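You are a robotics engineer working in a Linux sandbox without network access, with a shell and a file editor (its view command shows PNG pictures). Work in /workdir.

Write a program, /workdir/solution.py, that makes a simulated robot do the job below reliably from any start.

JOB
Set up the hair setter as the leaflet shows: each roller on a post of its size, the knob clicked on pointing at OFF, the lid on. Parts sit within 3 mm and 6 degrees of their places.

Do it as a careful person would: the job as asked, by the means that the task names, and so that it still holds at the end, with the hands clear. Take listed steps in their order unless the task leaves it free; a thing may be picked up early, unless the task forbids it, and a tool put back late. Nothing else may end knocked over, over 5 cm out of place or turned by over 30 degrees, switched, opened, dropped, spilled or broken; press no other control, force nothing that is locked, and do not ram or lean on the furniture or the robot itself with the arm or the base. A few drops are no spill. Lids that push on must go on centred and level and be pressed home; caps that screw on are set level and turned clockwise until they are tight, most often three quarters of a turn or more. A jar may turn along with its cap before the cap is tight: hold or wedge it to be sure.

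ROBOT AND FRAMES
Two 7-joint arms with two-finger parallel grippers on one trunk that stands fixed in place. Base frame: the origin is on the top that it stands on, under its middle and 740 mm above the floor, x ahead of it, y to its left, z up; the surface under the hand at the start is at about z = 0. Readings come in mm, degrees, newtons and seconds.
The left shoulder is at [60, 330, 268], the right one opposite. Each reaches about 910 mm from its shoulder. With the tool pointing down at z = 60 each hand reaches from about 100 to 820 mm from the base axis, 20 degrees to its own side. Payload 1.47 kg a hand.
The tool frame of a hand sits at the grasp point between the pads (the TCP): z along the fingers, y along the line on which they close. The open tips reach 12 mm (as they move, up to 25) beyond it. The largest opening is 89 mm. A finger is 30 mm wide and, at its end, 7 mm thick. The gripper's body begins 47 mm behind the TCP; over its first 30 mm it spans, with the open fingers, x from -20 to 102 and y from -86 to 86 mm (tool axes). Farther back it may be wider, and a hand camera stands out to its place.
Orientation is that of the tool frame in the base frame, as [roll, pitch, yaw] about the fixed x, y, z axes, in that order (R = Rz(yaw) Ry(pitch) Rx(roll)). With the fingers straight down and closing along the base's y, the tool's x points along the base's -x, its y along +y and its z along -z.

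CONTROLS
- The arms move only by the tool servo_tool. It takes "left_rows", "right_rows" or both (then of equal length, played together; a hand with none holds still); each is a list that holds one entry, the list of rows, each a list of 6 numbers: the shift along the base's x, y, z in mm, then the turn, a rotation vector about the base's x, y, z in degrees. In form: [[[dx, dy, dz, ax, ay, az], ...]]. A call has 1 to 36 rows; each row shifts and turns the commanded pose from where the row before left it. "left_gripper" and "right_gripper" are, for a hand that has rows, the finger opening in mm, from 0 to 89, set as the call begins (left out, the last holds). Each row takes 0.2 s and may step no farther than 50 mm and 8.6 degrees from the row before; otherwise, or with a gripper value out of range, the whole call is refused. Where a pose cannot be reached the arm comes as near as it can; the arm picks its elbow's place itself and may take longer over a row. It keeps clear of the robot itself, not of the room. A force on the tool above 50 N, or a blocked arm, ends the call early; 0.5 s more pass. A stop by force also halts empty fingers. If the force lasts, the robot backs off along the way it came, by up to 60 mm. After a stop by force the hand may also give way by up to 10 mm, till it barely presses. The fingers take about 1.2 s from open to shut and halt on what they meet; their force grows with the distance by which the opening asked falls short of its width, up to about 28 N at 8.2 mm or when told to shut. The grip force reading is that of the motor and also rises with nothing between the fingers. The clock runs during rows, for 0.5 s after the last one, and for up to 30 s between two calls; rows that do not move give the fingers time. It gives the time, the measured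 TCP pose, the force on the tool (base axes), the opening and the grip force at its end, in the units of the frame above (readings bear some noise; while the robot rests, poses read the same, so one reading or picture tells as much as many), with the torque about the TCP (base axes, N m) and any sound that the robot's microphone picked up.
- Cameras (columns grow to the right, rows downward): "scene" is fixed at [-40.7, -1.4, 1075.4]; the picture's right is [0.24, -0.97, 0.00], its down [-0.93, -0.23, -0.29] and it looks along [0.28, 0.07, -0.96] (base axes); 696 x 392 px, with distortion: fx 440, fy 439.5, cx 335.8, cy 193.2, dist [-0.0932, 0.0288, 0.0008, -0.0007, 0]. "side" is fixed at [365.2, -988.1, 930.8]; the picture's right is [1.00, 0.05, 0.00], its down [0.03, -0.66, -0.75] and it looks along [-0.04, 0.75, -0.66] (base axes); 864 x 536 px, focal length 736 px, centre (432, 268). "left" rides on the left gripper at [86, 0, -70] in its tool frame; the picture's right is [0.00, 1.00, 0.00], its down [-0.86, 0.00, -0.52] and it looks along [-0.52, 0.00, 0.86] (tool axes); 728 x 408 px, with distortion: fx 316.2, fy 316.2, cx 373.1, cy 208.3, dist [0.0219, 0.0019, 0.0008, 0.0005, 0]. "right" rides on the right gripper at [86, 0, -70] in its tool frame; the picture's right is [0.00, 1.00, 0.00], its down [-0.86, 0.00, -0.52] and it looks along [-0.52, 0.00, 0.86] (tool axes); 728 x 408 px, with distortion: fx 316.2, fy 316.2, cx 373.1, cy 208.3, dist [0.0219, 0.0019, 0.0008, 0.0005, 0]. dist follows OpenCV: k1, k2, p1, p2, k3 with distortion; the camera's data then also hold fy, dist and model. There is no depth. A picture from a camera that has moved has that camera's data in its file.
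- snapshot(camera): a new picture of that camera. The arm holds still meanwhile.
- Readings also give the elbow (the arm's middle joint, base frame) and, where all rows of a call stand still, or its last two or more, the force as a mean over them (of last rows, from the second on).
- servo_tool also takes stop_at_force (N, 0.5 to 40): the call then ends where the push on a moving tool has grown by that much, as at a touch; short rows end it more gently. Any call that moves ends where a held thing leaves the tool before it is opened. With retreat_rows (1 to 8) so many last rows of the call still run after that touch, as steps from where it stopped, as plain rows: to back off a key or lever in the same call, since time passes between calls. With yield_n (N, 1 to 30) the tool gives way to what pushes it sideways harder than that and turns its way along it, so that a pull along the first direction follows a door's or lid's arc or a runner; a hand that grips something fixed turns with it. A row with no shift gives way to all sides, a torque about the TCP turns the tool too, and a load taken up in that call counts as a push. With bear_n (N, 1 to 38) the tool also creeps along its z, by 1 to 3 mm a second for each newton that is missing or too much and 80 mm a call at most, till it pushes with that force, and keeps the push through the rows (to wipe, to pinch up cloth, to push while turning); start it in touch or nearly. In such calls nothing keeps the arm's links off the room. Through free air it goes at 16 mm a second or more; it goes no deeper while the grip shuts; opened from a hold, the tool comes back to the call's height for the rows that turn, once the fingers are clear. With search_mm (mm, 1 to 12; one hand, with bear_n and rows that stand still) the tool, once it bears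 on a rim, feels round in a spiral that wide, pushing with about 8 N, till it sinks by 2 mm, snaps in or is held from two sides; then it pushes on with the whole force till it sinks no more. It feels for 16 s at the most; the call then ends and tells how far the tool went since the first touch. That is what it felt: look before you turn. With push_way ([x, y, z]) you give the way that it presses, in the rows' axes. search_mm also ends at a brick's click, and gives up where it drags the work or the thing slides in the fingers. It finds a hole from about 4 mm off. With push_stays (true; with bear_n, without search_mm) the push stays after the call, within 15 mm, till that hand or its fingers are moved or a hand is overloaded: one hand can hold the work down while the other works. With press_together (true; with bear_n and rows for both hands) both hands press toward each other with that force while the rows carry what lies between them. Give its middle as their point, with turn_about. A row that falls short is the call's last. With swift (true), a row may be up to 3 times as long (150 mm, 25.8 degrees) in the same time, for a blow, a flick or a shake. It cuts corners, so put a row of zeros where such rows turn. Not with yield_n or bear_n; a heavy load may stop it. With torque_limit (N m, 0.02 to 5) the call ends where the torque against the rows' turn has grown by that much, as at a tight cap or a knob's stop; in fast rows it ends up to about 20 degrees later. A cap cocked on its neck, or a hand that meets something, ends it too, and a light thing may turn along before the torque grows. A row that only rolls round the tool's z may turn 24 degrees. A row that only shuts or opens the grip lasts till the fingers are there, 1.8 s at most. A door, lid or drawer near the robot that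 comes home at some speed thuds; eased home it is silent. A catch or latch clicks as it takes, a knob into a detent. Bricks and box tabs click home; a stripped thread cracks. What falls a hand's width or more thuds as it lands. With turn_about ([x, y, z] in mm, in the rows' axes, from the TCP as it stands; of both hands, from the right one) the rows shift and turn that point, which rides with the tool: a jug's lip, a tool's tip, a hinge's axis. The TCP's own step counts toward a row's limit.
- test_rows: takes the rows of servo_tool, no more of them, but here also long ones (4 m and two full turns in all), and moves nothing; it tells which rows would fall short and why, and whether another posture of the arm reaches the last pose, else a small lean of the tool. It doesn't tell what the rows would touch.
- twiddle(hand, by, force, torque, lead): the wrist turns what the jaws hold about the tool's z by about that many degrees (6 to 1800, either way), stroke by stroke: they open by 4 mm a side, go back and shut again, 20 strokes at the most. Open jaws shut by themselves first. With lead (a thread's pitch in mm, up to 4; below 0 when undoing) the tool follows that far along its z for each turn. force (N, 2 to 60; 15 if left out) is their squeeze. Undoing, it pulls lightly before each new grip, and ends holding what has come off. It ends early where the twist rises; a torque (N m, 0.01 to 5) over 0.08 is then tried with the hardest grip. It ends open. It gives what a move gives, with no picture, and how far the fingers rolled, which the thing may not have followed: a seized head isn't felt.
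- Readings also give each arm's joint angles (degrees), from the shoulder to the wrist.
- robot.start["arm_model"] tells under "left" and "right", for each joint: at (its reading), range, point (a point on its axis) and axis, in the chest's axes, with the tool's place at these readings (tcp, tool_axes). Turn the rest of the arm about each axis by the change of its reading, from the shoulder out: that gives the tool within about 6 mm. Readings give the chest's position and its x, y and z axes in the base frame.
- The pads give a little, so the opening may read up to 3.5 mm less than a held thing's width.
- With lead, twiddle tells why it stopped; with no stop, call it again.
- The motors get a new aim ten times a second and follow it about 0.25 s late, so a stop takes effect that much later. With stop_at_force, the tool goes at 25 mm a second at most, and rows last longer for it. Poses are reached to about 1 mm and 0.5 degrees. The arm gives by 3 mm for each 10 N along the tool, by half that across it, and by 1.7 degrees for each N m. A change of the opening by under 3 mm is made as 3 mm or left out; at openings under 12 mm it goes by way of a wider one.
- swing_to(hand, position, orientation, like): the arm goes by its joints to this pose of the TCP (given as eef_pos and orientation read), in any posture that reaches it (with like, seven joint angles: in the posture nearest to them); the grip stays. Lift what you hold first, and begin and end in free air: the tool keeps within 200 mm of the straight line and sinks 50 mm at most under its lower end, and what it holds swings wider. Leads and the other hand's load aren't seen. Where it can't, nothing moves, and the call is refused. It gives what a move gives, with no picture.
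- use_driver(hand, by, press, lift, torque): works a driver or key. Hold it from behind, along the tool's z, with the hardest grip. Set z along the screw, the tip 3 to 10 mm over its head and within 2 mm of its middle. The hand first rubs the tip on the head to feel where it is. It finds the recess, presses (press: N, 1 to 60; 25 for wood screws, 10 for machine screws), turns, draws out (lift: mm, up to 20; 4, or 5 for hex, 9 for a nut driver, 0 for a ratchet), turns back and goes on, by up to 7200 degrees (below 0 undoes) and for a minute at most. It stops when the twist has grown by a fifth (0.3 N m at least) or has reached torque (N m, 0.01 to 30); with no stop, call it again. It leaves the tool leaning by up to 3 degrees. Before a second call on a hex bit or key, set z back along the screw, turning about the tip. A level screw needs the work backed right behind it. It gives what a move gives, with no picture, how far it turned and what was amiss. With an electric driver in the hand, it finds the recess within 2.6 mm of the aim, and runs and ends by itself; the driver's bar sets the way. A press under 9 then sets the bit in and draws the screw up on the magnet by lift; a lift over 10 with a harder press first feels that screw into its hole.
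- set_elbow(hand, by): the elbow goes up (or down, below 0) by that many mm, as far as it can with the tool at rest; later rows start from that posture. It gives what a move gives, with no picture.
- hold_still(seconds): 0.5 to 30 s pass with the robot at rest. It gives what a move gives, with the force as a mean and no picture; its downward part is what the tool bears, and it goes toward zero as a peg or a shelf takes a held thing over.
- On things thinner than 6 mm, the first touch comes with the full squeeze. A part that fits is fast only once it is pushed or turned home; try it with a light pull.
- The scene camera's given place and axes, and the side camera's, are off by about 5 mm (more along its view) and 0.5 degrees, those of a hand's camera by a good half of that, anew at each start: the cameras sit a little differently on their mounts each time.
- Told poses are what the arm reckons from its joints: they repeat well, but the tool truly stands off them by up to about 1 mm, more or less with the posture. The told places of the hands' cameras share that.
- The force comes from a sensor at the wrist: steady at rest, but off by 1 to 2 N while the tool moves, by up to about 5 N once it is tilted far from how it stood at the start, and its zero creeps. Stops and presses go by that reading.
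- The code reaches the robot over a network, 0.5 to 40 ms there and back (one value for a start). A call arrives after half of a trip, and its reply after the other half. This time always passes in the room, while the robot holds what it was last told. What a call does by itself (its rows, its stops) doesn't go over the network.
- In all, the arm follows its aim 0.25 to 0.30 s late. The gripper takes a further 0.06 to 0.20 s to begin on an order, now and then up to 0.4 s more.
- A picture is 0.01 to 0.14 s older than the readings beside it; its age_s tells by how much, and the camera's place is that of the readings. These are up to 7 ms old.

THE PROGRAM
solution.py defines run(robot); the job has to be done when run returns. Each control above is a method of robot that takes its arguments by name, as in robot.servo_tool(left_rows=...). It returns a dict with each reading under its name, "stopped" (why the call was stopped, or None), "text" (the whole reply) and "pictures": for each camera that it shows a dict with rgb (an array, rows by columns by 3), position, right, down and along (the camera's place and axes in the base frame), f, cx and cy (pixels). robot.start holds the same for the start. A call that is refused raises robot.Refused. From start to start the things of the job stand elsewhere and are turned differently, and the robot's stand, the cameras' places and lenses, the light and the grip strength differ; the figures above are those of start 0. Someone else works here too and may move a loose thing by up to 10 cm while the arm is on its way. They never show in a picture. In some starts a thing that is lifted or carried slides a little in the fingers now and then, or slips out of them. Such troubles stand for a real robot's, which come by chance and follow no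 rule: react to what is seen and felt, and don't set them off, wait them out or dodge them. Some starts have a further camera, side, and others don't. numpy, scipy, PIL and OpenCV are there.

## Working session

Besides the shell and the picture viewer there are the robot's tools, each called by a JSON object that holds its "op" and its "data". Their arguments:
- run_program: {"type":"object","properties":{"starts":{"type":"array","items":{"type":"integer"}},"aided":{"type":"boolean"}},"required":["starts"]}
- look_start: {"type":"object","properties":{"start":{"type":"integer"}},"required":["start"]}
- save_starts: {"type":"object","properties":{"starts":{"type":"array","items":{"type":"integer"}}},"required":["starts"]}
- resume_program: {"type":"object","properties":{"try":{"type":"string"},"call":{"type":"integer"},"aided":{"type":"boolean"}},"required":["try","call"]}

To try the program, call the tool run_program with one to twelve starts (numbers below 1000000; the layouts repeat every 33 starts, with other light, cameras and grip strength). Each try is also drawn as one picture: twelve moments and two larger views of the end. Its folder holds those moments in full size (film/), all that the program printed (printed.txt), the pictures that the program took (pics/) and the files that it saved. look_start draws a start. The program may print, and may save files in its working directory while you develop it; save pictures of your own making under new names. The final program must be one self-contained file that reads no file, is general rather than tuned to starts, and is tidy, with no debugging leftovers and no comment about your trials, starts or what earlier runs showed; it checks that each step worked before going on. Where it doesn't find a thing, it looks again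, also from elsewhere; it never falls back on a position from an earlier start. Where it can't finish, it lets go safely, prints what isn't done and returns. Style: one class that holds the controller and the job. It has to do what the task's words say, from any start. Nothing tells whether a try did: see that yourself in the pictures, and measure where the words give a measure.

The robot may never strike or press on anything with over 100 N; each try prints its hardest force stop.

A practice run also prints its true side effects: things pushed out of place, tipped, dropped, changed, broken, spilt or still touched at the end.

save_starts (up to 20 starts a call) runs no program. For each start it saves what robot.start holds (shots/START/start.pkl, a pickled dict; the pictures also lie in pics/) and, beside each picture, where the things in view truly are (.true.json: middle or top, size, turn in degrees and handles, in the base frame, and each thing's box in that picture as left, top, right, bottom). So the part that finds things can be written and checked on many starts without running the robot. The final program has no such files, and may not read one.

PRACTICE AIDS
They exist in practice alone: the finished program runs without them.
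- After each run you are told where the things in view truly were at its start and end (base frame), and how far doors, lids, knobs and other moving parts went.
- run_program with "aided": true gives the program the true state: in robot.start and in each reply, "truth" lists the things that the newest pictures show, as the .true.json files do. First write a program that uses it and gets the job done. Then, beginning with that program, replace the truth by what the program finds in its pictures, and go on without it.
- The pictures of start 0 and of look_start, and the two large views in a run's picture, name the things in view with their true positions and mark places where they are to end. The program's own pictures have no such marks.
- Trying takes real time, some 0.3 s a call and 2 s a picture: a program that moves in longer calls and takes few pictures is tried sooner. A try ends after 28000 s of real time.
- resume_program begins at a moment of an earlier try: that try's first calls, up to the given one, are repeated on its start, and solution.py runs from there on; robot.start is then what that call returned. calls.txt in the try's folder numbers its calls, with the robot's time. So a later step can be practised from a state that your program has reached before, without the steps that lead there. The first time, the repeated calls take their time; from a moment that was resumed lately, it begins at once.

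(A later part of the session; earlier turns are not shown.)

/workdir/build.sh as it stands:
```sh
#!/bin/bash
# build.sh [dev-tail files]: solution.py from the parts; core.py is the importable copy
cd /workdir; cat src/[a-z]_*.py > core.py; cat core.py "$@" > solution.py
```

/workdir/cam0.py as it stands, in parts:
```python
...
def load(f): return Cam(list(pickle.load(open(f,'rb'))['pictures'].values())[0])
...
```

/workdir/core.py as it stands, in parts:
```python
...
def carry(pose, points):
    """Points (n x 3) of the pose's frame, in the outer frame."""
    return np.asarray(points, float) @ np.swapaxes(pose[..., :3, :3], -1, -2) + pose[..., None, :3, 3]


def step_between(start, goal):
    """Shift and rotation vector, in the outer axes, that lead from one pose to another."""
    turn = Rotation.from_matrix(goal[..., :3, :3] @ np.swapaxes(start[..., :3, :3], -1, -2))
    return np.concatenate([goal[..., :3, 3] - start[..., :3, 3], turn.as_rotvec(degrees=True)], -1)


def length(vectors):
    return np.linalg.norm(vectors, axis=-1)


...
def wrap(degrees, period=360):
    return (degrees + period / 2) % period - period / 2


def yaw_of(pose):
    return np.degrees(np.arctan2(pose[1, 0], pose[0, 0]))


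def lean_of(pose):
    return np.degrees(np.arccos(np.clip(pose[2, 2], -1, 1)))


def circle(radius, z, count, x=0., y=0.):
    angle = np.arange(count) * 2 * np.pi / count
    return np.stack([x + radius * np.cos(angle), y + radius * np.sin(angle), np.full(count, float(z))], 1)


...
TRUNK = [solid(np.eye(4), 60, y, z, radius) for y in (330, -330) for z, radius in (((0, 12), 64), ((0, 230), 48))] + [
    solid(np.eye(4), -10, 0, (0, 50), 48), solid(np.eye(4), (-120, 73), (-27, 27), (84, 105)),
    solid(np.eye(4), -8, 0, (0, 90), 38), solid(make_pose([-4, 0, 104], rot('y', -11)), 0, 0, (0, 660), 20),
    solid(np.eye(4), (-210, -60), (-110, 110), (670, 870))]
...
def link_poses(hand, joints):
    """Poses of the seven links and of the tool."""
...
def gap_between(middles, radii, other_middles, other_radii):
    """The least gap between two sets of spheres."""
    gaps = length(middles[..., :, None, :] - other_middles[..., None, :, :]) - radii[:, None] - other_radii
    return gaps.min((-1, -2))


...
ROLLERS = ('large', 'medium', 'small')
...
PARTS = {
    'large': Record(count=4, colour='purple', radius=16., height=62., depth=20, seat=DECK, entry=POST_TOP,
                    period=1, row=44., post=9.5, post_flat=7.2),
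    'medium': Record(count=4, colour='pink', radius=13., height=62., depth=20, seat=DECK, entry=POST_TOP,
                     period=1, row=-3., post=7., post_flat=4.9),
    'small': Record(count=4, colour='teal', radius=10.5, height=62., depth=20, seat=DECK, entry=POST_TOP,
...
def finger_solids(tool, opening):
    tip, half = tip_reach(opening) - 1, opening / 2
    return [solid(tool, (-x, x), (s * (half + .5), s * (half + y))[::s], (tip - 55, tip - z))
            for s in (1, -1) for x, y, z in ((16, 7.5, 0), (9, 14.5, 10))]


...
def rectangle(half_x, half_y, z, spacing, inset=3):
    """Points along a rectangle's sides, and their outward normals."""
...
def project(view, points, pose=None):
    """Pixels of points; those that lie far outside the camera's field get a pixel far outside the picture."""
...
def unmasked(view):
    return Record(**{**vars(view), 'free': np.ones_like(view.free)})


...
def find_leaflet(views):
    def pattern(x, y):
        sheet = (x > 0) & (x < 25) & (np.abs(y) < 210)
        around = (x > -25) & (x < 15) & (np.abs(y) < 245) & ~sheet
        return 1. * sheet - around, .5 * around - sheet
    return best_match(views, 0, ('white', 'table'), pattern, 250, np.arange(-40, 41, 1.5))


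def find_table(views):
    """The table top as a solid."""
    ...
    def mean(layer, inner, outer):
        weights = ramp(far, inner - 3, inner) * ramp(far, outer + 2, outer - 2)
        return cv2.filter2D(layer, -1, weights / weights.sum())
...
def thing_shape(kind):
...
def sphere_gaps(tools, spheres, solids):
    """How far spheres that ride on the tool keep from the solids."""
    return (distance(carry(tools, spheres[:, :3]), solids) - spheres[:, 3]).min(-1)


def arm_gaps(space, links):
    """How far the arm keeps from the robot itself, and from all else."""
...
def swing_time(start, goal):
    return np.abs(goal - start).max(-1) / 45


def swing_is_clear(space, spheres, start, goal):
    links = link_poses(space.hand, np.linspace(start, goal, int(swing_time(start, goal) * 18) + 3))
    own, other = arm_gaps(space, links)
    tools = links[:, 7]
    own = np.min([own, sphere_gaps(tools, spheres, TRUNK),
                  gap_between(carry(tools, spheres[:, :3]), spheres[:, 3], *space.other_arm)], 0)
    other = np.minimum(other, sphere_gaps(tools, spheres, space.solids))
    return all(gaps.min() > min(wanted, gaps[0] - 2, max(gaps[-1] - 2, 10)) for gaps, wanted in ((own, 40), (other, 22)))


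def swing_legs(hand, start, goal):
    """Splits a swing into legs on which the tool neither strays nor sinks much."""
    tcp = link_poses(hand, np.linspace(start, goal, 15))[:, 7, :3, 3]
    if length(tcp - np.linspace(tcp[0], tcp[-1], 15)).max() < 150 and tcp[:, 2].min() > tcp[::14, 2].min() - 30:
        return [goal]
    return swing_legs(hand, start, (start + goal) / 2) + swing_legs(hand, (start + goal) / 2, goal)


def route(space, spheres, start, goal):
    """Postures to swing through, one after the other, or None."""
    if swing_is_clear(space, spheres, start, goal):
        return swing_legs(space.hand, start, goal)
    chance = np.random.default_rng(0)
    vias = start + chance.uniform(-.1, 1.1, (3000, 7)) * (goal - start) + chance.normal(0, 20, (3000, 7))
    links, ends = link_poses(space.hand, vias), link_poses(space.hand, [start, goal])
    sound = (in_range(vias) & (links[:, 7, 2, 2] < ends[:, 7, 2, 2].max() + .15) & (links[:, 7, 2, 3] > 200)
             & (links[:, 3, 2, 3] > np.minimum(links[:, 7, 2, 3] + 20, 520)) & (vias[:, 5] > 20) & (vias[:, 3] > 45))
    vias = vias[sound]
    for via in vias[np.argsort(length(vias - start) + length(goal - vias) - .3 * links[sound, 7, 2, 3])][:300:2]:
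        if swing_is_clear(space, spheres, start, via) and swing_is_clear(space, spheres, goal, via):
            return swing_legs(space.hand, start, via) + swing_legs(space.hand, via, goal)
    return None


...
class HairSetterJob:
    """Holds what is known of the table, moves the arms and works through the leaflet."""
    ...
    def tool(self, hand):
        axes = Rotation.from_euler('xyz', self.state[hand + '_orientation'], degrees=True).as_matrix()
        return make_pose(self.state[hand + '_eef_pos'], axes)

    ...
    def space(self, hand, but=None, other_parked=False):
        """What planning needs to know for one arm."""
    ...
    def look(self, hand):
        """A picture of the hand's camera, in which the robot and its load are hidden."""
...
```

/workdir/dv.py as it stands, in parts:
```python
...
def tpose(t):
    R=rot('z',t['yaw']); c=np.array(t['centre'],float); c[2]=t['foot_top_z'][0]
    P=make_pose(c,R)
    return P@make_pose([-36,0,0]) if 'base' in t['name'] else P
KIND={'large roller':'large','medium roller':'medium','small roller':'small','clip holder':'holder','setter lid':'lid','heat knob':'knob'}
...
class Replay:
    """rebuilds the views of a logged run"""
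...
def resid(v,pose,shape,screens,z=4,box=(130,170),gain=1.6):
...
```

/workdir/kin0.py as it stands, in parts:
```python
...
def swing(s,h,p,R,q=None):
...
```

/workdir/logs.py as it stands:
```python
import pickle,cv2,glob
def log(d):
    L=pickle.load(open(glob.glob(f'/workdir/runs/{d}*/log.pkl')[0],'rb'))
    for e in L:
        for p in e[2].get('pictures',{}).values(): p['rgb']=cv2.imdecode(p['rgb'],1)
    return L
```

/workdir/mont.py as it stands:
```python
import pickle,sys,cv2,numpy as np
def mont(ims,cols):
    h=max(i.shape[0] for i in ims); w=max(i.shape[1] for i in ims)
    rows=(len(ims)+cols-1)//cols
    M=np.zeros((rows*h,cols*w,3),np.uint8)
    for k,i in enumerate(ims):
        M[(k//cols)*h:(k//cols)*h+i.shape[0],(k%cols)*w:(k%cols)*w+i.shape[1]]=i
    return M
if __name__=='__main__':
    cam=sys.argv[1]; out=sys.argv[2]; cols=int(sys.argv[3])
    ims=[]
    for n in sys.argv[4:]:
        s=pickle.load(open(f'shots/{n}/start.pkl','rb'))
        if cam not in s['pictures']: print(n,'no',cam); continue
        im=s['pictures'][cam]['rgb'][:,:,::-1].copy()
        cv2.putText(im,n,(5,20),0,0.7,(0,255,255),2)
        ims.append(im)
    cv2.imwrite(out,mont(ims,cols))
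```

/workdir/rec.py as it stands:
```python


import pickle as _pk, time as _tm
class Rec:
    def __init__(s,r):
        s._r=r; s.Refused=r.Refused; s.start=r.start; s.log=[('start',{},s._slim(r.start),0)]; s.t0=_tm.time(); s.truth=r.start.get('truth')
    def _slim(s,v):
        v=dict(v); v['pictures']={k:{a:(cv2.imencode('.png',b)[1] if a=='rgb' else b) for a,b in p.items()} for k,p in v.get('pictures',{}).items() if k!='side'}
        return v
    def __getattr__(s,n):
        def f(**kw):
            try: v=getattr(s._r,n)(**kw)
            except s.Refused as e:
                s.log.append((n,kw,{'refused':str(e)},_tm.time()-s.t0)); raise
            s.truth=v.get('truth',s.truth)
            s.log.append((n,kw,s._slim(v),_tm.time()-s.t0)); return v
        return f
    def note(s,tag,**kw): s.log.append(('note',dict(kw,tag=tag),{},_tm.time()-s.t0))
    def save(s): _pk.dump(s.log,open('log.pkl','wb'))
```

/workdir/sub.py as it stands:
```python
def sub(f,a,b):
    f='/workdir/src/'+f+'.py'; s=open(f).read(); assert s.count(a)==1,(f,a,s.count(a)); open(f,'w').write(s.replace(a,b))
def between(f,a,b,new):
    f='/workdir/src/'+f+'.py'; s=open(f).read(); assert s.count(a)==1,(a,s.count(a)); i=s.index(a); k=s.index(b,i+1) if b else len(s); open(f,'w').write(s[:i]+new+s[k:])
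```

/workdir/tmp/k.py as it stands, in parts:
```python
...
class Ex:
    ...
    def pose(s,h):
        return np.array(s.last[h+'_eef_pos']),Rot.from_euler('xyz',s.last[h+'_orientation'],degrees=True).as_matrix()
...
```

{"op": "run_program", "data": {"starts": [0,2], "aided": true}}

```text
start 0: the program ran to its end; ended at 558 s after 400 calls; force stops 0; side effects: none; picture: runs/013_start0/film.png
truly, at the start (base frame, mm): hair setter base middle [342.0, -48.0, 46.0], turned -91.0 degrees; large roller middle [388.0, 216.0, 31.0], turned 47.0 degrees; large roller middle [453.0, 350.0, 31.0], turned -33.0 degrees; large roller middle [281.0, 250.0, 31.0], turned -7.0 degrees; large roller middle [208.0, 449.0, 31.0], turned 123.0 degrees; medium roller middle [119.0, 169.0, 31.0], turned 69.0 degrees; medium roller middle [310.0, 155.0, 31.0], turned 32.0 degrees; medium roller middle [185.0, 327.0, 31.0], turned 110.0 degrees; medium roller middle [170.0, 379.0, 31.0], turned -55.0 degrees; small roller middle [163.0, 127.0, 31.0], turned -88.0 degrees; small roller middle [534.0, 290.0, 31.0], turned -38.0 degrees; small roller middle [347.0, 295.0, 31.0], turned 24.0 degrees; small roller middle [466.0, 209.0, 31.0], turned -124.0 degrees; clip holder middle [176.0, 19.0, 21.0], turned -65.0 degrees; setter lid middle [332.0, -309.0, 48.0], turned -179.0 degrees; heat knob middle [90.0, -172.0, 9.0], turned -39.0 degrees
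truly, at the end (base frame, mm): hair setter base middle [342.0, -48.0, 46.0], turned -91.0 degrees; large roller middle [387.0, 11.0, 73.0], turned 1.0 degrees; large roller middle [386.0, -35.0, 73.0], turned -48.0 degrees; large roller middle [387.0, 57.0, 73.0], turned -52.0 degrees; large roller middle [386.0, -81.0, 73.0], turned 18.0 degrees; medium roller middle [339.0, -36.0, 73.0], turned 143.0 degrees; medium roller middle [339.0, 57.0, 73.0], turned 16.0 degrees; medium roller middle [339.0, -81.0, 73.0], turned 124.0 degrees; medium roller middle [340.0, 11.0, 73.0], turned -161.0 degrees; small roller middle [298.0, 58.0, 73.0], turned -89.0 degrees; small roller middle [297.0, -81.0, 73.0], turned -53.0 degrees; small roller middle [297.0, -34.0, 73.0], turned 8.0 degrees; small roller middle [298.0, 12.0, 73.0], turned 175.0 degrees; clip holder middle [382.0, -152.0, 63.0], turned -105.0 degrees; setter lid middle [342.0, -12.0, 90.0], turned -90.0 degrees; heat knob middle [301.0, -151.0, 52.0], turned -92.0 degrees
Looking again: forced.
  survey at 327 253.5
  step without progress 545 ['holder']
  step without progress 576 ['holder']
Looking again: forced.
  survey at 609 505.6
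t 557.6 real 517

start 2: the program ran to its end; ended at 846 s after 587 calls; force stops 4, the hardest at 57 N; side effects: none; picture: runs/013_start2/film.png
truly, at the start (base frame, mm): hair setter base middle [336.0, -215.0, 46.0], turned -85.0 degrees; large roller middle [477.0, 15.0, 31.0], turned 23.0 degrees; large roller middle [346.0, 270.0, 31.0], turned -10.0 degrees; large roller middle [110.0, 59.0, 31.0], turned -109.0 degrees; large roller middle [144.0, 151.0, 31.0], turned -176.0 degrees; medium roller middle [248.0, 47.0, 31.0], turned 177.0 degrees; medium roller middle [245.0, -46.0, 31.0], turned 115.0 degrees; medium roller middle [305.0, 87.0, 31.0], turned -90.0 degrees; medium roller middle [232.0, 129.0, 31.0], turned -109.0 degrees; small roller middle [141.0, -19.0, 31.0], turned -17.0 degrees; small roller middle [470.0, 97.0, 31.0], turned -63.0 degrees; small roller middle [200.0, 21.0, 31.0], turned -144.0 degrees; small roller middle [405.0, -26.0, 31.0], turned -138.0 degrees; clip holder middle [109.0, -497.0, 21.0], turned 60.0 degrees; setter lid middle [437.0, -472.0, 48.0], turned -1.0 degrees; heat knob middle [207.0, -611.0, 9.0], turned -113.0 degrees
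truly, at the end (base frame, mm): hair setter base middle [336.0, -215.0, 46.0], turned -85.0 degrees; large roller middle [375.0, -153.0, 73.0], turned 12.0 degrees; large roller middle [371.0, -107.0, 73.0], turned -35.0 degrees; large roller middle [383.0, -244.0, 73.0], turned 154.0 degrees; large roller middle [379.0, -199.0, 73.0], turned 84.0 degrees; medium roller middle [324.0, -111.0, 73.0], turned 138.0 degrees; medium roller middle [328.0, -157.0, 73.0], turned 75.0 degrees; medium roller middle [336.0, -248.0, 73.0], turned -131.0 degrees; medium roller middle [332.0, -202.0, 73.0], turned -166.0 degrees; small roller middle [294.0, -252.0, 73.0], turned 48.0 degrees; small roller middle [290.0, -206.0, 73.0], turned -88.0 degrees; small roller middle [286.0, -160.0, 73.0], turned 165.0 degrees; small roller middle [282.0, -115.0, 73.0], turned -149.0 degrees; clip holder middle [385.0, -315.0, 63.0], turned 89.0 degrees; setter lid middle [327.0, -179.0, 93.0], turned 94.0 degrees; heat knob middle [305.0, -321.0, 52.0], turned -86.0 degrees
Looking again: a large roller is not where it was.
  survey at 150 129.8
Looking again: forced.
  survey at 361 285.4
  step without progress 572 ['holder']
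  step without progress 603 ['holder']
  step without progress 634 ['holder']
  step without progress 665 ['holder']
  step without progress 696 ['holder']
  step without progress 740 ['holder']
Looking again: forced.
  survey at 772 616.3
  step without progress 815 ['lid']
  step without progress 844 ['lid']
Looking again: a lid is not where it was.
  survey at 850 695.1
Looking again: a move was stopped.
  survey at 869 729.2
Looking again: a move was stopped.
  survey at 887 766.9
Looking again: a move was stopped.
  survey at 905 804.5
Looking again: a move was stopped.
Not done: 4 x small roller not in place.
Not done: 1 x lid not in place.
t 846.1 real 734
```

```bash
cd /workdir && cat > an.py <<'EOF'
"""an.py run [from to]: summary of fits, or a listing"""
from dv import *
import sys,glob
def rawlog(d): return pickle.load(open(glob.glob(f'/workdir/runs/{d}/log.pkl')[0],'rb'))
def near(tr,P,kind):
    c=[t for t in tr if (KIND.get(t['name'])==kind if kind else 'base' in t['name'])]
    if not c: return None
    t=min(c,key=lambda t:length(tpose(t)[:3,3]-P[:3,3])); e=step_between(tpose(t),P); e[5]=0 if kind in ROLLERS else wrap(e[5]-90*(kind=='knob'),PARTS[kind].period if kind else 360); return e.round(1)
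if __name__=='__main__':
  L=rawlog(sys.argv[1]); rng=range(*map(int,sys.argv[2:4])) if len(sys.argv)>2 else []; tr=[]; S={}; kind=None
  for i,(n,a,v,_) in enumerate(L):
    tr=v.get('truth',tr)
    if n=='note' and a['tag']=='fit':
        w=a['where']
        if w=='inspect' and a['main']: kind=a['kind']
        k=None if w=='fit_setter' else a['kind'] or kind
        e=near(tr,a['pose'],k)
        if w!='inspect' or a['main']:
            S.setdefault((w,k if k not in ROLLERS else 'roller'),[]).append((a['share'],a['count'],0 if e is None else length(e[:2]),i))
        if i in rng and (w!='inspect' or a['main'] or len(sys.argv)>4): print(i,'   ',w,k,'%.2f'%a['share'],a['count'],e)
    elif i in rng and n!='note':
        h=a.get('hand') or a.get('camera') or ('left' if 'left_rows' in a else 'right')
        if n in('snapshot','test_rows'): print(i,n) if n=='snapshot' else 0; continue
        if 'refused' in v: print(i,n,v); continue
        print(i,n[:5],h[0],v['t'],{k:x for k,x in a.items() if k in('stop_at_force','bear_n','yield_n','search_mm',h+'_gripper')} or '',v[h+'_eef_pos'],v[h+'_opening'],v[h+'_wrist_force'] if length(v[h+'_wrist_force'])>3 else '',(v['stopped'] or '')[28:75],*[l for l in v['text'].split('\n') if l.startswith('heard')])
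  if not rng:
    for k,r in S.items(): r=np.array(r); print(k,len(r),'share',np.percentile(r[:,0],(0,10,50)),'@',int(r[r[:,0].argmin(),3]),'count',r[:,1].min(),'err',np.percentile(r[:,2],(50,100)))
EOF
export OMP_NUM_THREADS=1; python an.py 013_start0; python an.py 013_start2; python an.py 013_start0 525 580;  python an.py 013_start2 135 150 all
```

```text
('fit_setter', None) 55 share [0.8  0.88 0.96] @ 620 count 128.0 err [1.14 2.02]
('things_on_setter', None) 1 share [0.4 0.4 0.4] @ 15 count 356.0 err [8.49 8.49]
('inspect', 'roller') 24 share [0.83 0.85 0.96] @ 232 count 88.0 err [0.87 1.42]
('align', 'roller') 24 share [0.75 0.76 0.86] @ 165 count 54.0 err [0.82 1.43]
('confirm', 'roller') 12 share [0.91 0.92 0.96] @ 293 count 96.0 err [1.03 1.84]
('inspect', 'knob') 3 share [0.95 0.96 1.  ] @ 473 count 66.0 err [0.86 1.1 ]
('align', 'knob') 2 share [0.75 0.75 0.75] @ 491 count 42.0 err [2.68 2.92]
('confirm', 'knob') 2 share [0.99 0.99 0.99] @ 511 count 75.0 err [1.14 1.17]
('inspect', 'holder') 6 share [0.96 0.96 0.97] @ 586 count 107.0 err [0.41 0.5 ]
('align', 'holder') 6 share [1. 1. 1.] @ 532 count 92.0 err [0.5  0.71]
('confirm', 'holder') 3 share [0.97 0.97 0.97] @ 544 count 109.0 err [0.3  0.51]
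('inspect', 'lid') 2 share [0.96 0.96 0.97] @ 631 count 204.0 err [0.81 1.12]
('align', 'lid') 2 share [0.79 0.79 0.82] @ 638 count 160.0 err [0.45 0.5 ]
('confirm', 'lid') 1 share [0.69 0.69 0.69] @ 650 count 154.0 err [3.16 3.16]
('fit_setter', None) 80 share [0.14 0.71 0.94] @ 917 count 116.0 err [  1.84 761.64]
('things_on_setter', None) 1 share [0.5 0.5 0.5] @ 15 count 385.0 err [4.73 4.73]
('inspect', 'roller') 26 share [0.01 0.86 0.94] @ 148 count 1.0 err [ 0.91 61.08]
('align', 'roller') 24 share [0.75 0.78 0.88] @ 347 count 50.0 err [0.84 1.34]
('confirm', 'roller') 12 share [0.89 0.9  0.95] @ 246 count 102.0 err [1.28 1.9 ]
('things_on_setter', 'roller') 1 share [0.54 0.54 0.54] @ 163 count 427.0 err [52.83 52.83]
('inspect', 'knob') 2 share [0.98 0.98 0.99] @ 511 count 83.0 err [2.1 2.9]
('align', 'knob') 2 share [0.56 0.58 0.66] @ 519 count 33.0 err [1.86 2.44]
('confirm', 'knob') 2 share [0.95 0.95 0.96] @ 531 count 71.0 err [1.77 2.01]
('inspect', 'holder') 14 share [0.95 0.95 0.98] @ 675 count 106.0 err [0.63 1.75]
('align', 'holder') 16 share [0.89 0.95 0.99] @ 727 count 85.0 err [0.53 1.03]
('confirm', 'holder') 7 share [0.96 0.96 0.96] @ 571 count 107.0 err [0.82 1.13]
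('inspect', 'lid') 5 share [0.59 0.62 0.75] @ 849 count 104.0 err [2.4  3.85]
('align', 'lid') 4 share [0.77 0.78 0.8 ] @ 831 count 140.0 err [1.18 4.4 ]
('confirm', 'lid') 2 share [0.57 0.58 0.65] @ 843 count 104.0 err [2.59 3.79]
('things_on_setter', 'lid') 1 share [0.59 0.59 0.59] @ 899 count 455.0 err [3.83 3.83]
525     inspect holder 1.00 146 [ 0.2  0.1 -0.   0.  -0.   3.1]
526 servo r 452.3 {'stop_at_force': 4} [176.3, 18.8, 45.0] 64.4  
527 servo r 453.6 {'right_gripper': 40.0} [176.3, 18.6, 44.9] 50.0  
528 servo r 455.4  [175.9, 19.3, 200.1] 50.0  
529 swing r 457.1  [380.9, -152.6, 200.2] 50.0  
530 servo r 458.0  [380.6, -151.3, 199.9] 50.0  
531 snapshot
532     align holder 1.00 96 [-0.5  0.   0.2  0.1  0.3  5. ]
533     fit_setter None 0.95 296 [ 0.3  0.2  0.2  0.1 -0.1  0.4]
535 servo r 459.9  [381.2, -151.2, 115.7] 50.0  
536 snapshot
537     align holder 1.00 94 [ 0.7  0.1 -0.2 -0.3 -0.4  6.2]
538     fit_setter None 0.91 191 [ 0.4  0.2  0.1  0.1 -0.1  0.5]
539 servo r 462.3 {'stop_at_force': 5} [381.5, -152.1, 87.0] 50.0  ): the force on the tool changed by as much as 
540 servo r 463.5 {'right_gripper': 56.0} [381.5, -152.1, 86.9] 56.0  
541 servo r 465.2  [382.0, -151.9, 199.6] 56.0  
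542 snapshot
543     fit_setter None 0.89 289 [ 0.3  0.2 -0.1  0.1 -0.1  0.5]
544     confirm holder 0.97 109 [ 0.   0.3 -0.2 -0.  -0.1  1.4]
546 servo r 467.1 {'right_gripper': 64.0} [382.1, -151.8, 199.3] 64.0  
547 swing r 468.0  [381.6, -151.1, 200.4] 64.0  
548 servo r 468.9  [382.1, -152.4, 199.3] 64.0  
549 snapshot
550     inspect holder 0.96 109 [ 0.1  0.4 -0.2 -0.  -0.1  6.4]
553 servo r 470.7  [382.3, -151.6, 121.5] 64.0  
554 snapshot
555     inspect holder 0.97 109 [-0.3  0.2 -0.2 -0.  -0.1 11.6]
557 servo r 473.1 {'stop_at_force': 4} [381.5, -151.9, 86.7] 64.0  
558 servo r 474.4 {'right_gripper': 40.0} [381.6, -151.6, 86.9] 48.9  
559 servo r 476.0  [381.7, -152.3, 199.6] 48.9  
560 swing r 476.9  [381.5, -151.1, 200.0] 48.9  
561 servo r 477.8  [381.5, -151.2, 199.8] 48.9  
562 snapshot
563     align holder 1.00 93 [ 0.4 -0.1  0.1 -0.  -0.1 12. ]
564     fit_setter None 0.97 298 [ 0.5  0.4  0.2  0.1 -0.1  0.4]
566 servo r 479.7  [381.9, -151.5, 116.0] 48.9  
567 snapshot
568     align holder 1.00 93 [-0.2 -0.3  0.2 -0.  -0.2 13.2]
569     fit_setter None 0.88 183 [-0.1  0.1  0.2  0.1 -0.1  0.5]
570 servo r 482.1 {'stop_at_force': 5} [381.9, -151.4, 86.7] 48.9  ): the force on the tool changed by as much as 
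571 servo r 483.3 {'right_gripper': 56.0} [381.9, -151.4, 86.6] 56.0  
572 servo r 485.1  [381.8, -152.0, 200.7] 56.0  
573 snapshot
574     fit_setter None 0.89 284 [ 0.3  0.4 -0.1  0.1 -0.1  0.5]
575     confirm holder 0.97 109 [ 0.2 -0.  -0.   0.  -0.   6. ]
577 servo r 487.1 {'right_gripper': 64.0} [381.9, -151.9, 200.4] 64.0  
578 swing r 488.0  [381.6, -150.9, 200.1] 64.0  
579 servo r 488.9  [382.8, -150.9, 200.0] 64.0  
135 swing r 125.1  [109.7, 59.3, 204.5] 45.9  
136 servo r 126.0  [110.1, 59.0, 204.5] 45.9  
137 snapshot
138     inspect large 0.91 113 [ 0.7  1.6 -0.   0.   0.   0. ]
139     inspect medium 0.00 0 [-0.1  0.1  0.   0.   0.   0. ]
140     inspect medium 0.98 59 [ 0.7  0.9  0.   0.  -0.   0. ]
141     inspect medium 0.00 0 [-0.8 -0.4 -0.   0.   0.   0. ]
142     inspect medium 0.98 114 [ 1.2  1.  -0.   0.  -0.   0. ]
143     inspect small 1.00 108 [ 0.7  1.1  0.  -0.   0.   0. ]
144     inspect small 1.00 108 [ 0.7  1.3  0.  -0.  -0.   0. ]
146 servo r 128.1  [111.1, 60.0, 101.8] 45.9  
147 snapshot
148     inspect large 0.01 1 [-51.2 -33.3  -0.    0.    0.    0. ]
149 servo r 129.8  [110.3, 60.5, 204.4] 45.9  
```

```bash
cd /workdir && export OMP_NUM_THREADS=1; python an.py 013_start2 790 872; python an.py 013_start0 635 660
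```

```text
790 snapshot
791     inspect lid 0.97 204 [-0.1  2.4 -0.7  0.   0.  -0.5]
793 servo r 649.5  [437.2, -469.4, 136.5] 41.7  
794 snapshot
795     inspect lid 0.93 174 [ 0.1  1.5 -0.6  0.1  0.  -0.6]
796 servo r 651.9 {'stop_at_force': 4} [436.7, -470.6, 100.8] 41.7  
797 servo r 653.8 {'right_gripper': 18.0} [436.7, -470.6, 100.9] 27.7  
798 servo r 655.8  [436.9, -470.9, 240.2] 27.7  
799 swing r 657.8  [328.8, -180.0, 239.1] 27.7  
800 servo r 658.8  [329.5, -180.1, 239.9] 27.7  
801 snapshot
802     align lid 0.90 156 [-0.4 -0.1  0.3 -0.1  0.3 -0.5]
803     fit_setter None 0.94 306 [-2.8  0.4 -0.  -0.   0.2 -0.1]
805 servo r 660.3  [329.7, -178.9, 215.9] 27.7  
806 snapshot
807     align lid 0.81 142 [-0.8  0.8  1.2  0.4 -0.1  0. ]
808     fit_setter None 0.94 288 [-3.1  0.3  0.1  0.1  0.2 -0. ]
809 servo r 664.5 {'stop_at_force': 5} [330.4, -179.0, 143.3] 27.7  ): the force on the tool changed by as much as 
810 servo r 665.9 {'right_gripper': 34.0} [329.6, -178.9, 143.0] 33.6  
811 servo r 667.7  [330.2, -179.6, 239.2] 33.6  
812 snapshot
813     fit_setter None 0.83 271 [-2.4  0.1 -0.  -0.1  0.3 -0.3]
814     confirm lid 0.74 146 [-3.7 -0.8  1.2  1.6  0.  -0.1]
816 servo r 669.7 {'right_gripper': 42.0} [330.3, -179.5, 239.9] 41.7  
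817 swing r 670.5  [330.6, -179.6, 239.8] 41.7  
818 servo r 671.5  [329.7, -180.5, 239.8] 41.7  
819 snapshot
820     inspect lid 0.75 150 [-3.8 -0.6  1.2  1.6  0.  -0. ]
822 servo r 673.1  [330.1, -179.1, 180.1] 41.7  
823 snapshot
824     inspect lid 0.65 123 [-3.5 -0.8  1.2  1.6  0.  -0.1]
825 servo r 675.5 {'stop_at_force': 4} [330.4, -179.8, 144.8] 41.7  
826 servo r 676.9 {'right_gripper': 18.0} [330.6, -179.5, 145.0] 27.7  
827 servo r 678.2  [330.0, -180.0, 239.4] 27.7  
828 swing r 679.0  [331.1, -178.9, 240.1] 27.7  
829 servo r 680.0  [330.9, -179.0, 239.6] 27.7  
830 snapshot
831     align lid 0.77 140 [1.  0.7 3.6 3.1 0.8 0.5]
832     fit_setter None 0.95 308 [-2.6  0.3 -0.2  0.   0.4 -0.3]
834 servo r 683.0  [329.3, -179.0, 217.6] 27.7  
835 snapshot
836     align lid 0.79 154 [ 4.4  0.2 -5.4 -0.6 -0.1 -0. ]
837     fit_setter None 0.79 254 [-2.2  0.4 -0.  -0.   0.3 -0.3]
838 servo r 688.5 {'stop_at_force': 5} [326.5, -177.6, 151.0] 27.7  ): the force on the tool changed by as much as 
839 servo r 689.7 {'right_gripper': 34.0} [325.9, -177.7, 151.3] 33.6  
840 servo r 691.1  [326.6, -177.7, 239.6] 33.6  
841 snapshot
842     fit_setter None 0.87 306 [-2.6  0.3  0.2  0.   0.2 -0.3]
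843     confirm lid 0.57 104 [ 0.   1.4  0.6  1.1 -0.6 -0.8]
845 servo r 693.3 {'right_gripper': 42.0} [326.6, -177.6, 239.3] 41.7  
846 swing r 694.2  [328.9, -178.1, 239.7] 41.7  
847 servo r 695.1  [327.7, -178.3, 239.8] 41.7  
848 snapshot
849     inspect lid 0.59 104 [ 0.6  1.5  0.6  1.1 -0.6 -0.7]
851 swing l 697.4  [418.7, 368.7, 805.1] 15.7  
852 swing l 700.2  [336.9, 250.0, 515.5] 15.7  
853 servo l 702.5 {'left_gripper': 89.0} [336.9, 250.1, 515.4] 88.8  
854 snapshot
855 servo l 704.6 {'left_gripper': 16.0} [336.9, 250.2, 515.3] 15.7  
856 snapshot
857 swing r 707.1  [337.4, -250.0, 516.2] 41.7  
858 servo r 709.3 {'right_gripper': 89.0} [337.5, -250.5, 516.0] 88.5  
859 snapshot
860 servo r 711.4 {'right_gripper': 16.0} [337.5, -250.5, 515.9] 16.0  
861 snapshot
862     fit_setter None 0.60 1129 [-4.8 -1.  -0.6 -0.4 -0.  -0.3]
863     fit_setter None 0.20 166 [-218.4  708.6   -0.4    0.     0.   174.4]
864 swing r 719.2  [231.8, -330.4, 790.0] 16.0  
865 swing l 723.2  [232.1, 329.7, 789.7] 15.7  
866 swing l 725.0  [259.2, 361.2, 807.3] 15.7  
867 swing l 727.7  [317.2, 478.7, 515.5] 15.1  
868 servo l 729.2 {'left_gripper': 89.0} [314.7, 464.3, 509.7] 55.7 [0.0, -2.6, 1.7] : the force on the tool passed its limit at 54 
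870 swing l 736.2  [336.9, 249.8, 515.4] 47.3  
871 servo l 738.0 {'left_gripper': 89.0} [337.0, 250.0, 515.3] 88.8  
635 swing r 544.5  [340.9, -10.9, 239.9] 27.6  
636 servo r 545.5  [342.3, -13.8, 241.0] 27.6  
637 snapshot
638     align lid 0.79 160 [0.  0.4 0.7 0.3 0.1 0.2]
639     fit_setter None 0.94 331 [-1.2 -0.1 -0.1  0.1  0.2  0.5]
641 servo r 547.0  [341.0, -12.9, 217.1] 27.6  
642 snapshot
643     align lid 0.85 173 [-0.5 -0.   0.5 -0.5 -0.1  0.1]
644     fit_setter None 0.93 319 [-1.5 -0.4 -0.2  0.1  0.1  0.5]
645 servo r 551.2 {'stop_at_force': 5} [341.2, -12.3, 144.6] 27.6  ): the force on the tool changed by as much as 
646 servo r 552.4 {'right_gripper': 34.0} [341.2, -12.1, 144.7] 33.6  
647 servo r 553.9  [341.8, -12.0, 240.5] 33.6  
648 snapshot
649     fit_setter None 0.92 332 [-1.7 -0.5 -0.2  0.  -0.1  0.5]
650     confirm lid 0.69 154 [-3.1 -0.6  0.8 -0.2  0.9 -0.1]
651 swing r 557.6  [232.2, -329.9, 790.2] 33.6  
```

```bash
cd /workdir && export OMP_NUM_THREADS=1; cat >> dv.py <<'EOF'
def rawlog(d): return pickle.load(open(f'/workdir/runs/{d}/log.pkl','rb'))
def at(L,idx,load=None):
    """job as it was at the last note before idx[0], and the views at the given log indices"""
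    r=Replay(L); j=HairSetterJob(r); out=[]; tr=L[0][2].get('truth')
    first=next(a['job'] for n,a,v,_ in L if n=='note' and a['tag']=='step')
    for i,(n,a,v,_) in enumerate(L[:max(idx)+1]):
        tr=v.get('truth',tr)
        if n=='note' and 'job' in a and (i<=min(idx) or load=='follow'):
            vars(j).update(pickle.loads(pickle.dumps(a['job']))); j.mounts=j.mounts or first['mounts']; j.tones=first['tones']
        if 'left_eef_pos' in v: j.state=v
        if i in idx:
            h=a['camera']; p=dict(v['pictures'][h]); p['rgb']=cv2.imdecode(p['rgb'],1); r.pic={'pictures':{h:p}}
            w=j.look(h); w.i=i; w.camera=h; w.truth=tr; w.state=j.state; out.append(w)
    return j,out
def snaps(L,a=0,b=10**9): return [i for i,e in enumerate(L) if e[0]=='snapshot' and a<=i<b]
EOF
python - <<'EOF'
from dv import *
L=rawlog('013_start2'); j,V=at(L,snaps(L)[:4]); t=find_table(V); print(t.pose[:3,3],yaw_of(t.pose),t.half, find_leaflet(V)[0][:3,3],yaw_of(find_leaflet(V)[0]))
ims=[]
for v in V[::2]:
    im=v.rgb[:,:,::-1].copy()
    for p in project(v,carry(t.pose,rectangle(*t.half[:2],25,10)[0])): cv2.circle(im,tuple(p.astype(int)),1,(0,0,255),-1)
    ims.append(im)
import glob
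ims.append(cv2.resize(cv2.imread(sorted(glob.glob('runs/013_start2/film/*'))[-1]),(728,408)))
ims.append(cv2.imdecode(L[0][2]['pictures']['scene']['rgb'],1)[:,:,::-1])
cv2.imwrite('tmp/a.png',mont(ims,2))
EOF
```

```text
[ 339.53 -215.06  -25.  ] 4.0 [379.47 672.38  25.  ] [ 550. -175.    0.] 5.0
```

View /workdir/tmp/a.png

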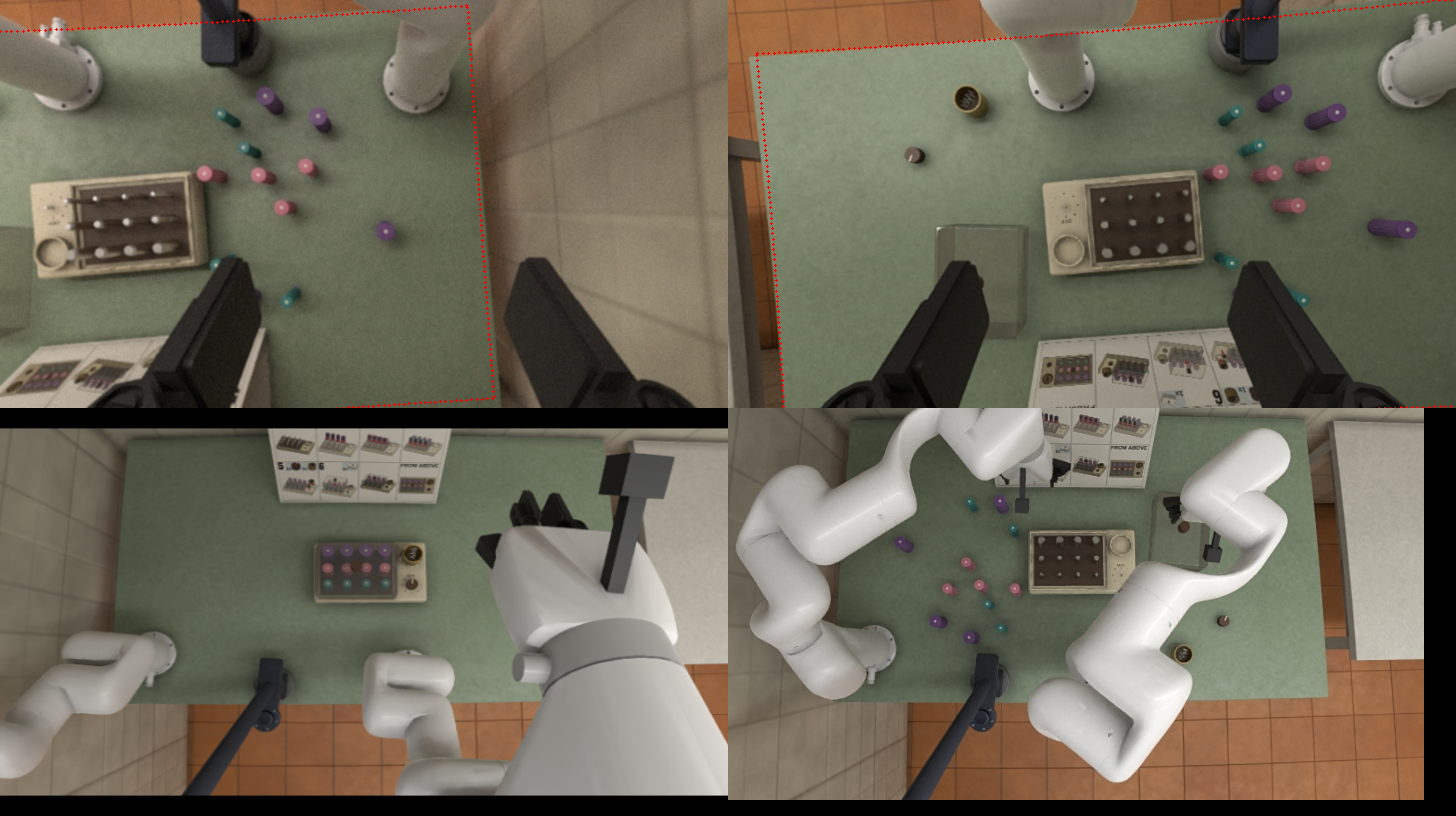

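```bash
cd /workdir && export OMP_NUM_THREADS=1; python - <<'EOF'
from sub import *
between('e_plan','def swing_is_clear','def swing_legs','''def swing_gaps(space, spheres, start, goal):
    """How far arm, hand and load keep from the robot itself and from all else, step by step along a swing."""
    links = link_poses(space.hand, np.linspace(start, goal, int(swing_time(start, goal) * 18) + 3))
    own, other = arm_gaps(space, links)
    tools = links[:, 7]
    own = np.min([own, sphere_gaps(tools, spheres, TRUNK),
                  gap_between(carry(tools, spheres[:, :3]), spheres[:, 3], *space.other_arm)], 0)
    return np.c_[own, np.minimum(other, sphere_gaps(tools, spheres, space.solids))]


''')
sub('e_plan','''    if swing_is_clear(space, spheres, start, goal):
        return''','''    gaps = swing_gaps(space, spheres, start, goal)
    if gaps[-1].min() < 12:
        return None
    wanted = np.min([(40, 22), gaps[0] - 2, gaps[-1] - 2], 0)
    if (gaps > wanted).all():
        return''')
sub('e_plan','''        if swing_is_clear(space, spheres, start, via) and swing_is_clear(space, spheres, goal, via):
''','''        if all((swing_gaps(space, spheres, end, via) > np.minimum((40, 22), at_end - 2)).all()
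               for end, at_end in ((start, gaps[0]), (goal, gaps[-1]))):
''')
EOF
./build.sh rec.py dbg_tail.py; cat > t11.py <<'EOF'
from an import *
for d in sys.argv[1:]:
    L=rawlog(d); j=HairSetterJob(Replay(L)); R={}
    print(d,{h:m[:3,3].round(1).tolist()+step_between(np.eye(4),m)[3:].round(2).tolist() for h,m in next(a['job'] for n,a,v,_ in L if n=='note' and a['tag']=='step')['mounts'].items()})
    for i,(n,a,v,_) in enumerate(L):
        tr=v.get('truth',tr if i else None)
        if 'left_eef_pos' in v: j.state=v
        if n=='snapshot': h=a['camera']
        if n=='note' and a['tag']=='fit' and a['share']>.75 and a['where'] in('inspect','fit_setter') and a['main']:
            T=j.tool(h); e=near(tr,a['pose'],a['kind'] if a['where']=='inspect' else None)
            if lean_of(T)<170 or T[2,3]>300 or a['kind'] in ('lid','holder'): continue
            R.setdefault((h,a['where'],T[2,3]>190),[]).append(np.r_[e[:3]@T[:3,:3],e[3:]@T[:3,:3]])
    for k in sorted(R): print('  ',k,len(R[k]),np.mean(R[k],0),np.std(R[k],0))
EOF
python t11.py 013_start0 013_start2
```

```text
013_start0 {'left': [3.9, 3.4, 4.0, 0.01, 0.25, 0.02], 'right': [-2.1, -2.8, -1.0, -0.08, -0.04, -0.29]}
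   ('left', 'fit_setter', np.False_) 3 [-0.83  0.11  0.44 -0.01 -0.11 -0.63] [0.77 0.77 0.13 0.11 0.05 0.05]
   ('left', 'fit_setter', np.True_) 6 [-0.82  0.28  0.56 -0.01 -0.11 -0.63] [0.81 0.73 0.14 0.11 0.05 0.05]
   ('left', 'inspect', np.False_) 3 [-0.14  0.15  0.    0.    0.    0.  ] [0.73 0.26 0.   0.   0.   0.  ]
   ('left', 'inspect', np.True_) 3 [-0.51  0.12  0.    0.    0.    0.  ] [0.89 0.39 0.   0.   0.   0.  ]
   ('right', 'fit_setter', np.False_) 9 [ 0.66 -0.25  0.06 -0.    0.18 -0.43] [0.45 0.24 0.25 0.09 0.08 0.05]
   ('right', 'fit_setter', np.True_) 19 [ 1.   -0.27  0.1  -0.04  0.19 -0.46] [0.43 0.22 0.21 0.07 0.1  0.05]
   ('right', 'inspect', np.False_) 5 [ 0.58 -0.23  0.    0.    0.    0.  ] [0.1  0.18 0.   0.   0.   0.  ]
   ('right', 'inspect', np.True_) 5 [ 1.13 -0.09  0.    0.    0.    0.  ] [0.14 0.34 0.   0.   0.   0.  ]
013_start2 {'left': [-2.6, 3.5, 4.0, -0.07, 0.02, -0.01], 'right': [-2.4, 0.9, 1.2, -0.06, -0.13, 0.06]}
   ('left', 'fit_setter', np.False_) 6 [ 0.57 -0.24 -0.12  0.03  0.15  0.2 ] [0.16 0.18 0.11 0.07 0.05 0.  ]
   ('left', 'fit_setter', np.True_) 12 [ 0.73 -0.22  0.01  0.03  0.13  0.22] [0.15 0.19 0.2  0.06 0.06 0.04]
   ('left', 'inspect', np.False_) 6 [ 0.45 -0.04  0.    0.    0.    0.  ] [0.22 0.3  0.   0.   0.   0.  ]
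   ('left', 'inspect', np.True_) 6 [ 0.82 -0.1  -0.    0.    0.    0.  ] [0.31 0.36 0.   0.   0.   0.  ]
   ('right', 'fit_setter', np.False_) 15 [ 1.32 -0.31  0.41  0.03  0.33  0.25] [0.39 0.25 0.46 0.05 0.11 0.05]
   ('right', 'fit_setter', np.True_) 33 [ 2.05 -0.38  0.3   0.08  0.32  0.28] [0.35 0.19 0.46 0.07 0.12 0.06]
   ('right', 'inspect', np.False_) 7 [ 0.79 -0.33  0.    0.   -0.   -0.23] [0.22 0.3  0.   0.   0.   0.56]
   ('right', 'inspect', np.True_) 8 [ 2.01 -0.56  0.   -0.    0.   -0.3 ] [0.38 0.42 0.01 0.   0.   0.79]
```

```bash
cd /workdir && export OMP_NUM_THREADS=1; python an.py 013_start0 478 518 | grep -v snapshot | cut -c1-150; python an.py 013_start2 508 546 | grep -v snapshot| cut -c1-150;  python - <<'EOF'
from an import *
ims=[]
for d in ('013_start0','013_start2'):
    L=rawlog(d); kind=None; c={}
    for i,(n,a,v,_) in enumerate(L):
        if n=='snapshot': s=i
        if n=='note' and a['tag']=='fit':
            if a['where']=='inspect' and a['main']: kind=a['kind']
            if a['where'] in('align','confirm') and kind in('knob','holder'):
                c[kind]=c.get(kind,0)+1
                if c[kind]>3: continue
                j,(w,)=at(L,[s]); ims.append(resid(unmasked(w),a['pose'],thing_shape(kind),finger_solids(w.tool,w.opening),z=2,box=(150,170)))
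cv2.imwrite('tmp/a.png',mont(ims,6))
EOF
```

```text
478     inspect knob 1.00 66 [0.5 0.7 0.  0.  0.  1.2]
481 servo r 408.9  [97.0, -167.0, 67.5] 44.0  
483     inspect knob 1.00 85 [ 0.   0.2  0.  -0.   0.   1.3]
485 servo r 411.3 {'stop_at_force': 4} [96.9, -166.9, 33.0] 44.0  
486 servo r 412.8 {'right_gripper': 20.0} [96.9, -166.9, 33.0] 29.5  
487 servo r 414.8  [96.4, -166.8, 199.9] 29.5  
488 swing r 417.0  [307.7, -152.8, 199.5] 29.5  
489 servo r 418.7  [308.3, -153.8, 200.5] 29.5  
491     align knob 0.75 42 [ 2.9 -0.3  0.7 -0.6  0.8 -1.6]
492     fit_setter None 1.00 143 [ 0.7 -0.1  0.   0.  -0.1  0.4]
494 servo r 421.2  [307.9, -152.0, 105.7] 29.5  
496     align knob 0.75 42 [ 2.4 -0.5  0.8 -0.1 -0.2 -0.3]
497     fit_setter None 0.92 184 [-0.  -0.2 -0.  -0.  -0.   0.5]
498 servo r 423.6 {'stop_at_force': 5} [309.3, -153.5, 77.1] 29.5  ): the force on the tool changed by as much as 
499 servo r 425.2 {'right_gripper': 36.0} [308.1, -152.7, 76.8] 35.6  
500 servo r 426.9  [310.0, -153.9, 200.3] 35.6  
502     fit_setter None 1.00 128 [ 0.4 -0.4 -0.1  0.  -0.1  0.4]
503     confirm knob 0.99 84 [ 1.1 -0.2  0.  -0.   0.   1.5]
505 servo r 429.3 {'right_gripper': 0.0} [309.6, -153.9, 200.0] 0.0  
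506 swing r 430.5  [301.2, -150.7, 199.6] 0.0  
507 servo r 431.4  [302.5, -151.5, 200.3] 0.0  
508 servo r 432.8  [301.2, -150.8, 120.9] 0.0  
510     fit_setter None 1.00 207 [ 0.2 -0.   0.1  0.1 -0.   0.4]
511     confirm knob 0.99 75 [ 1.   0.6  0.6  0.   0.  -0.5]
512 servo r 435.4 {'stop_at_force': 4} [300.8, -150.5, 85.9] 0.0  ): the force on the tool changed by as much as 
513 servo r 438.4 {'bear_n': 22, 'yield_n': 3} [301.2, -150.4, 85.6] 0.0 [-1.0, -1.1, 20.6] 
514 servo r 441.3 {'bear_n': 38, 'yield_n': 3} [301.2, -150.6, 84.7] 0.0 [-2.1, -0.7, 36.6]  heard: snap
515 servo r 443.1  [293.8, -156.2, 181.5] 0.0  
517 servo r 445.6 {'right_gripper': 64.0} [293.7, -156.3, 181.7] 64.4  
509 servo r 426.1  [204.9, -613.1, 65.0] 44.0  
511     inspect knob 0.98 83 [-1.1 -0.7  0.   0.  -0.   1.6]
513 servo r 428.5 {'stop_at_force': 4} [206.3, -611.8, 30.0] 44.0  
514 servo r 430.1 {'right_gripper': 20.0} [206.3, -611.8, 30.0] 30.0  
515 servo r 432.0  [205.0, -611.2, 200.3] 30.0  
516 swing r 434.0  [304.5, -319.8, 200.1] 30.0  
517 servo r 435.0  [305.7, -321.1, 200.0] 30.0  
519     align knob 0.56 33 [ 1.4  2.  -2.5 -3.9 -3.7 -8.1]
520     fit_setter None 0.97 409 [-0.6 -1.8 -1.  -0.3  0.1 -0.3]
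522 servo r 437.5  [303.2, -321.8, 103.5] 30.0  
524     align knob 0.77 43 [-0.9 -0.9 -0.5 -0.1  0.   2. ]
525     fit_setter None 0.97 247 [-0.7 -0.8 -0.8 -0.1  0.1 -0.2]
526 servo r 439.9 {'stop_at_force': 5} [304.8, -321.8, 73.8] 30.0  ): the force on the tool changed by as much as 
527 servo r 441.1 {'right_gripper': 36.0} [304.6, -321.8, 73.5] 36.1  
528 servo r 442.9  [304.7, -321.6, 200.1] 36.1  
530     fit_setter None 0.96 383 [-0.7 -1.8 -1.1 -0.3  0.1 -0.3]
531     confirm knob 0.95 81 [-0.9 -1.8 -0.5 -0.   0.1  1.4]
533 servo r 444.9 {'right_gripper': 0.0} [304.8, -321.5, 199.9] 0.0  
534 swing r 445.7  [303.5, -322.7, 199.8] 0.0  
535 servo r 446.7  [303.7, -322.7, 200.0] 0.0  
536 servo r 448.1  [303.8, -323.0, 121.8] 0.0  
538     fit_setter None 0.96 363 [-0.3 -1.  -1.2 -0.3  0.2 -0.3]
539     confirm knob 0.96 71 [-0.6 -1.4  0.1 -0.   0.1  0.9]
540 servo r 450.7 {'stop_at_force': 4} [304.3, -321.5, 86.2] 0.0  ): the force on the tool changed by as much as 
541 servo r 453.7 {'bear_n': 22, 'yield_n': 3} [304.8, -321.6, 84.6] 0.0 [-2.3, 0.5, 21.2]  heard: snap
542 servo r 455.4  [299.1, -321.6, 190.1] 0.0  
544 servo r 458.5 {'right_gripper': 64.0} [299.2, -321.5, 189.8] 64.1  
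545 swing r 461.4  [109.3, -500.9, 200.3] 64.1  
```

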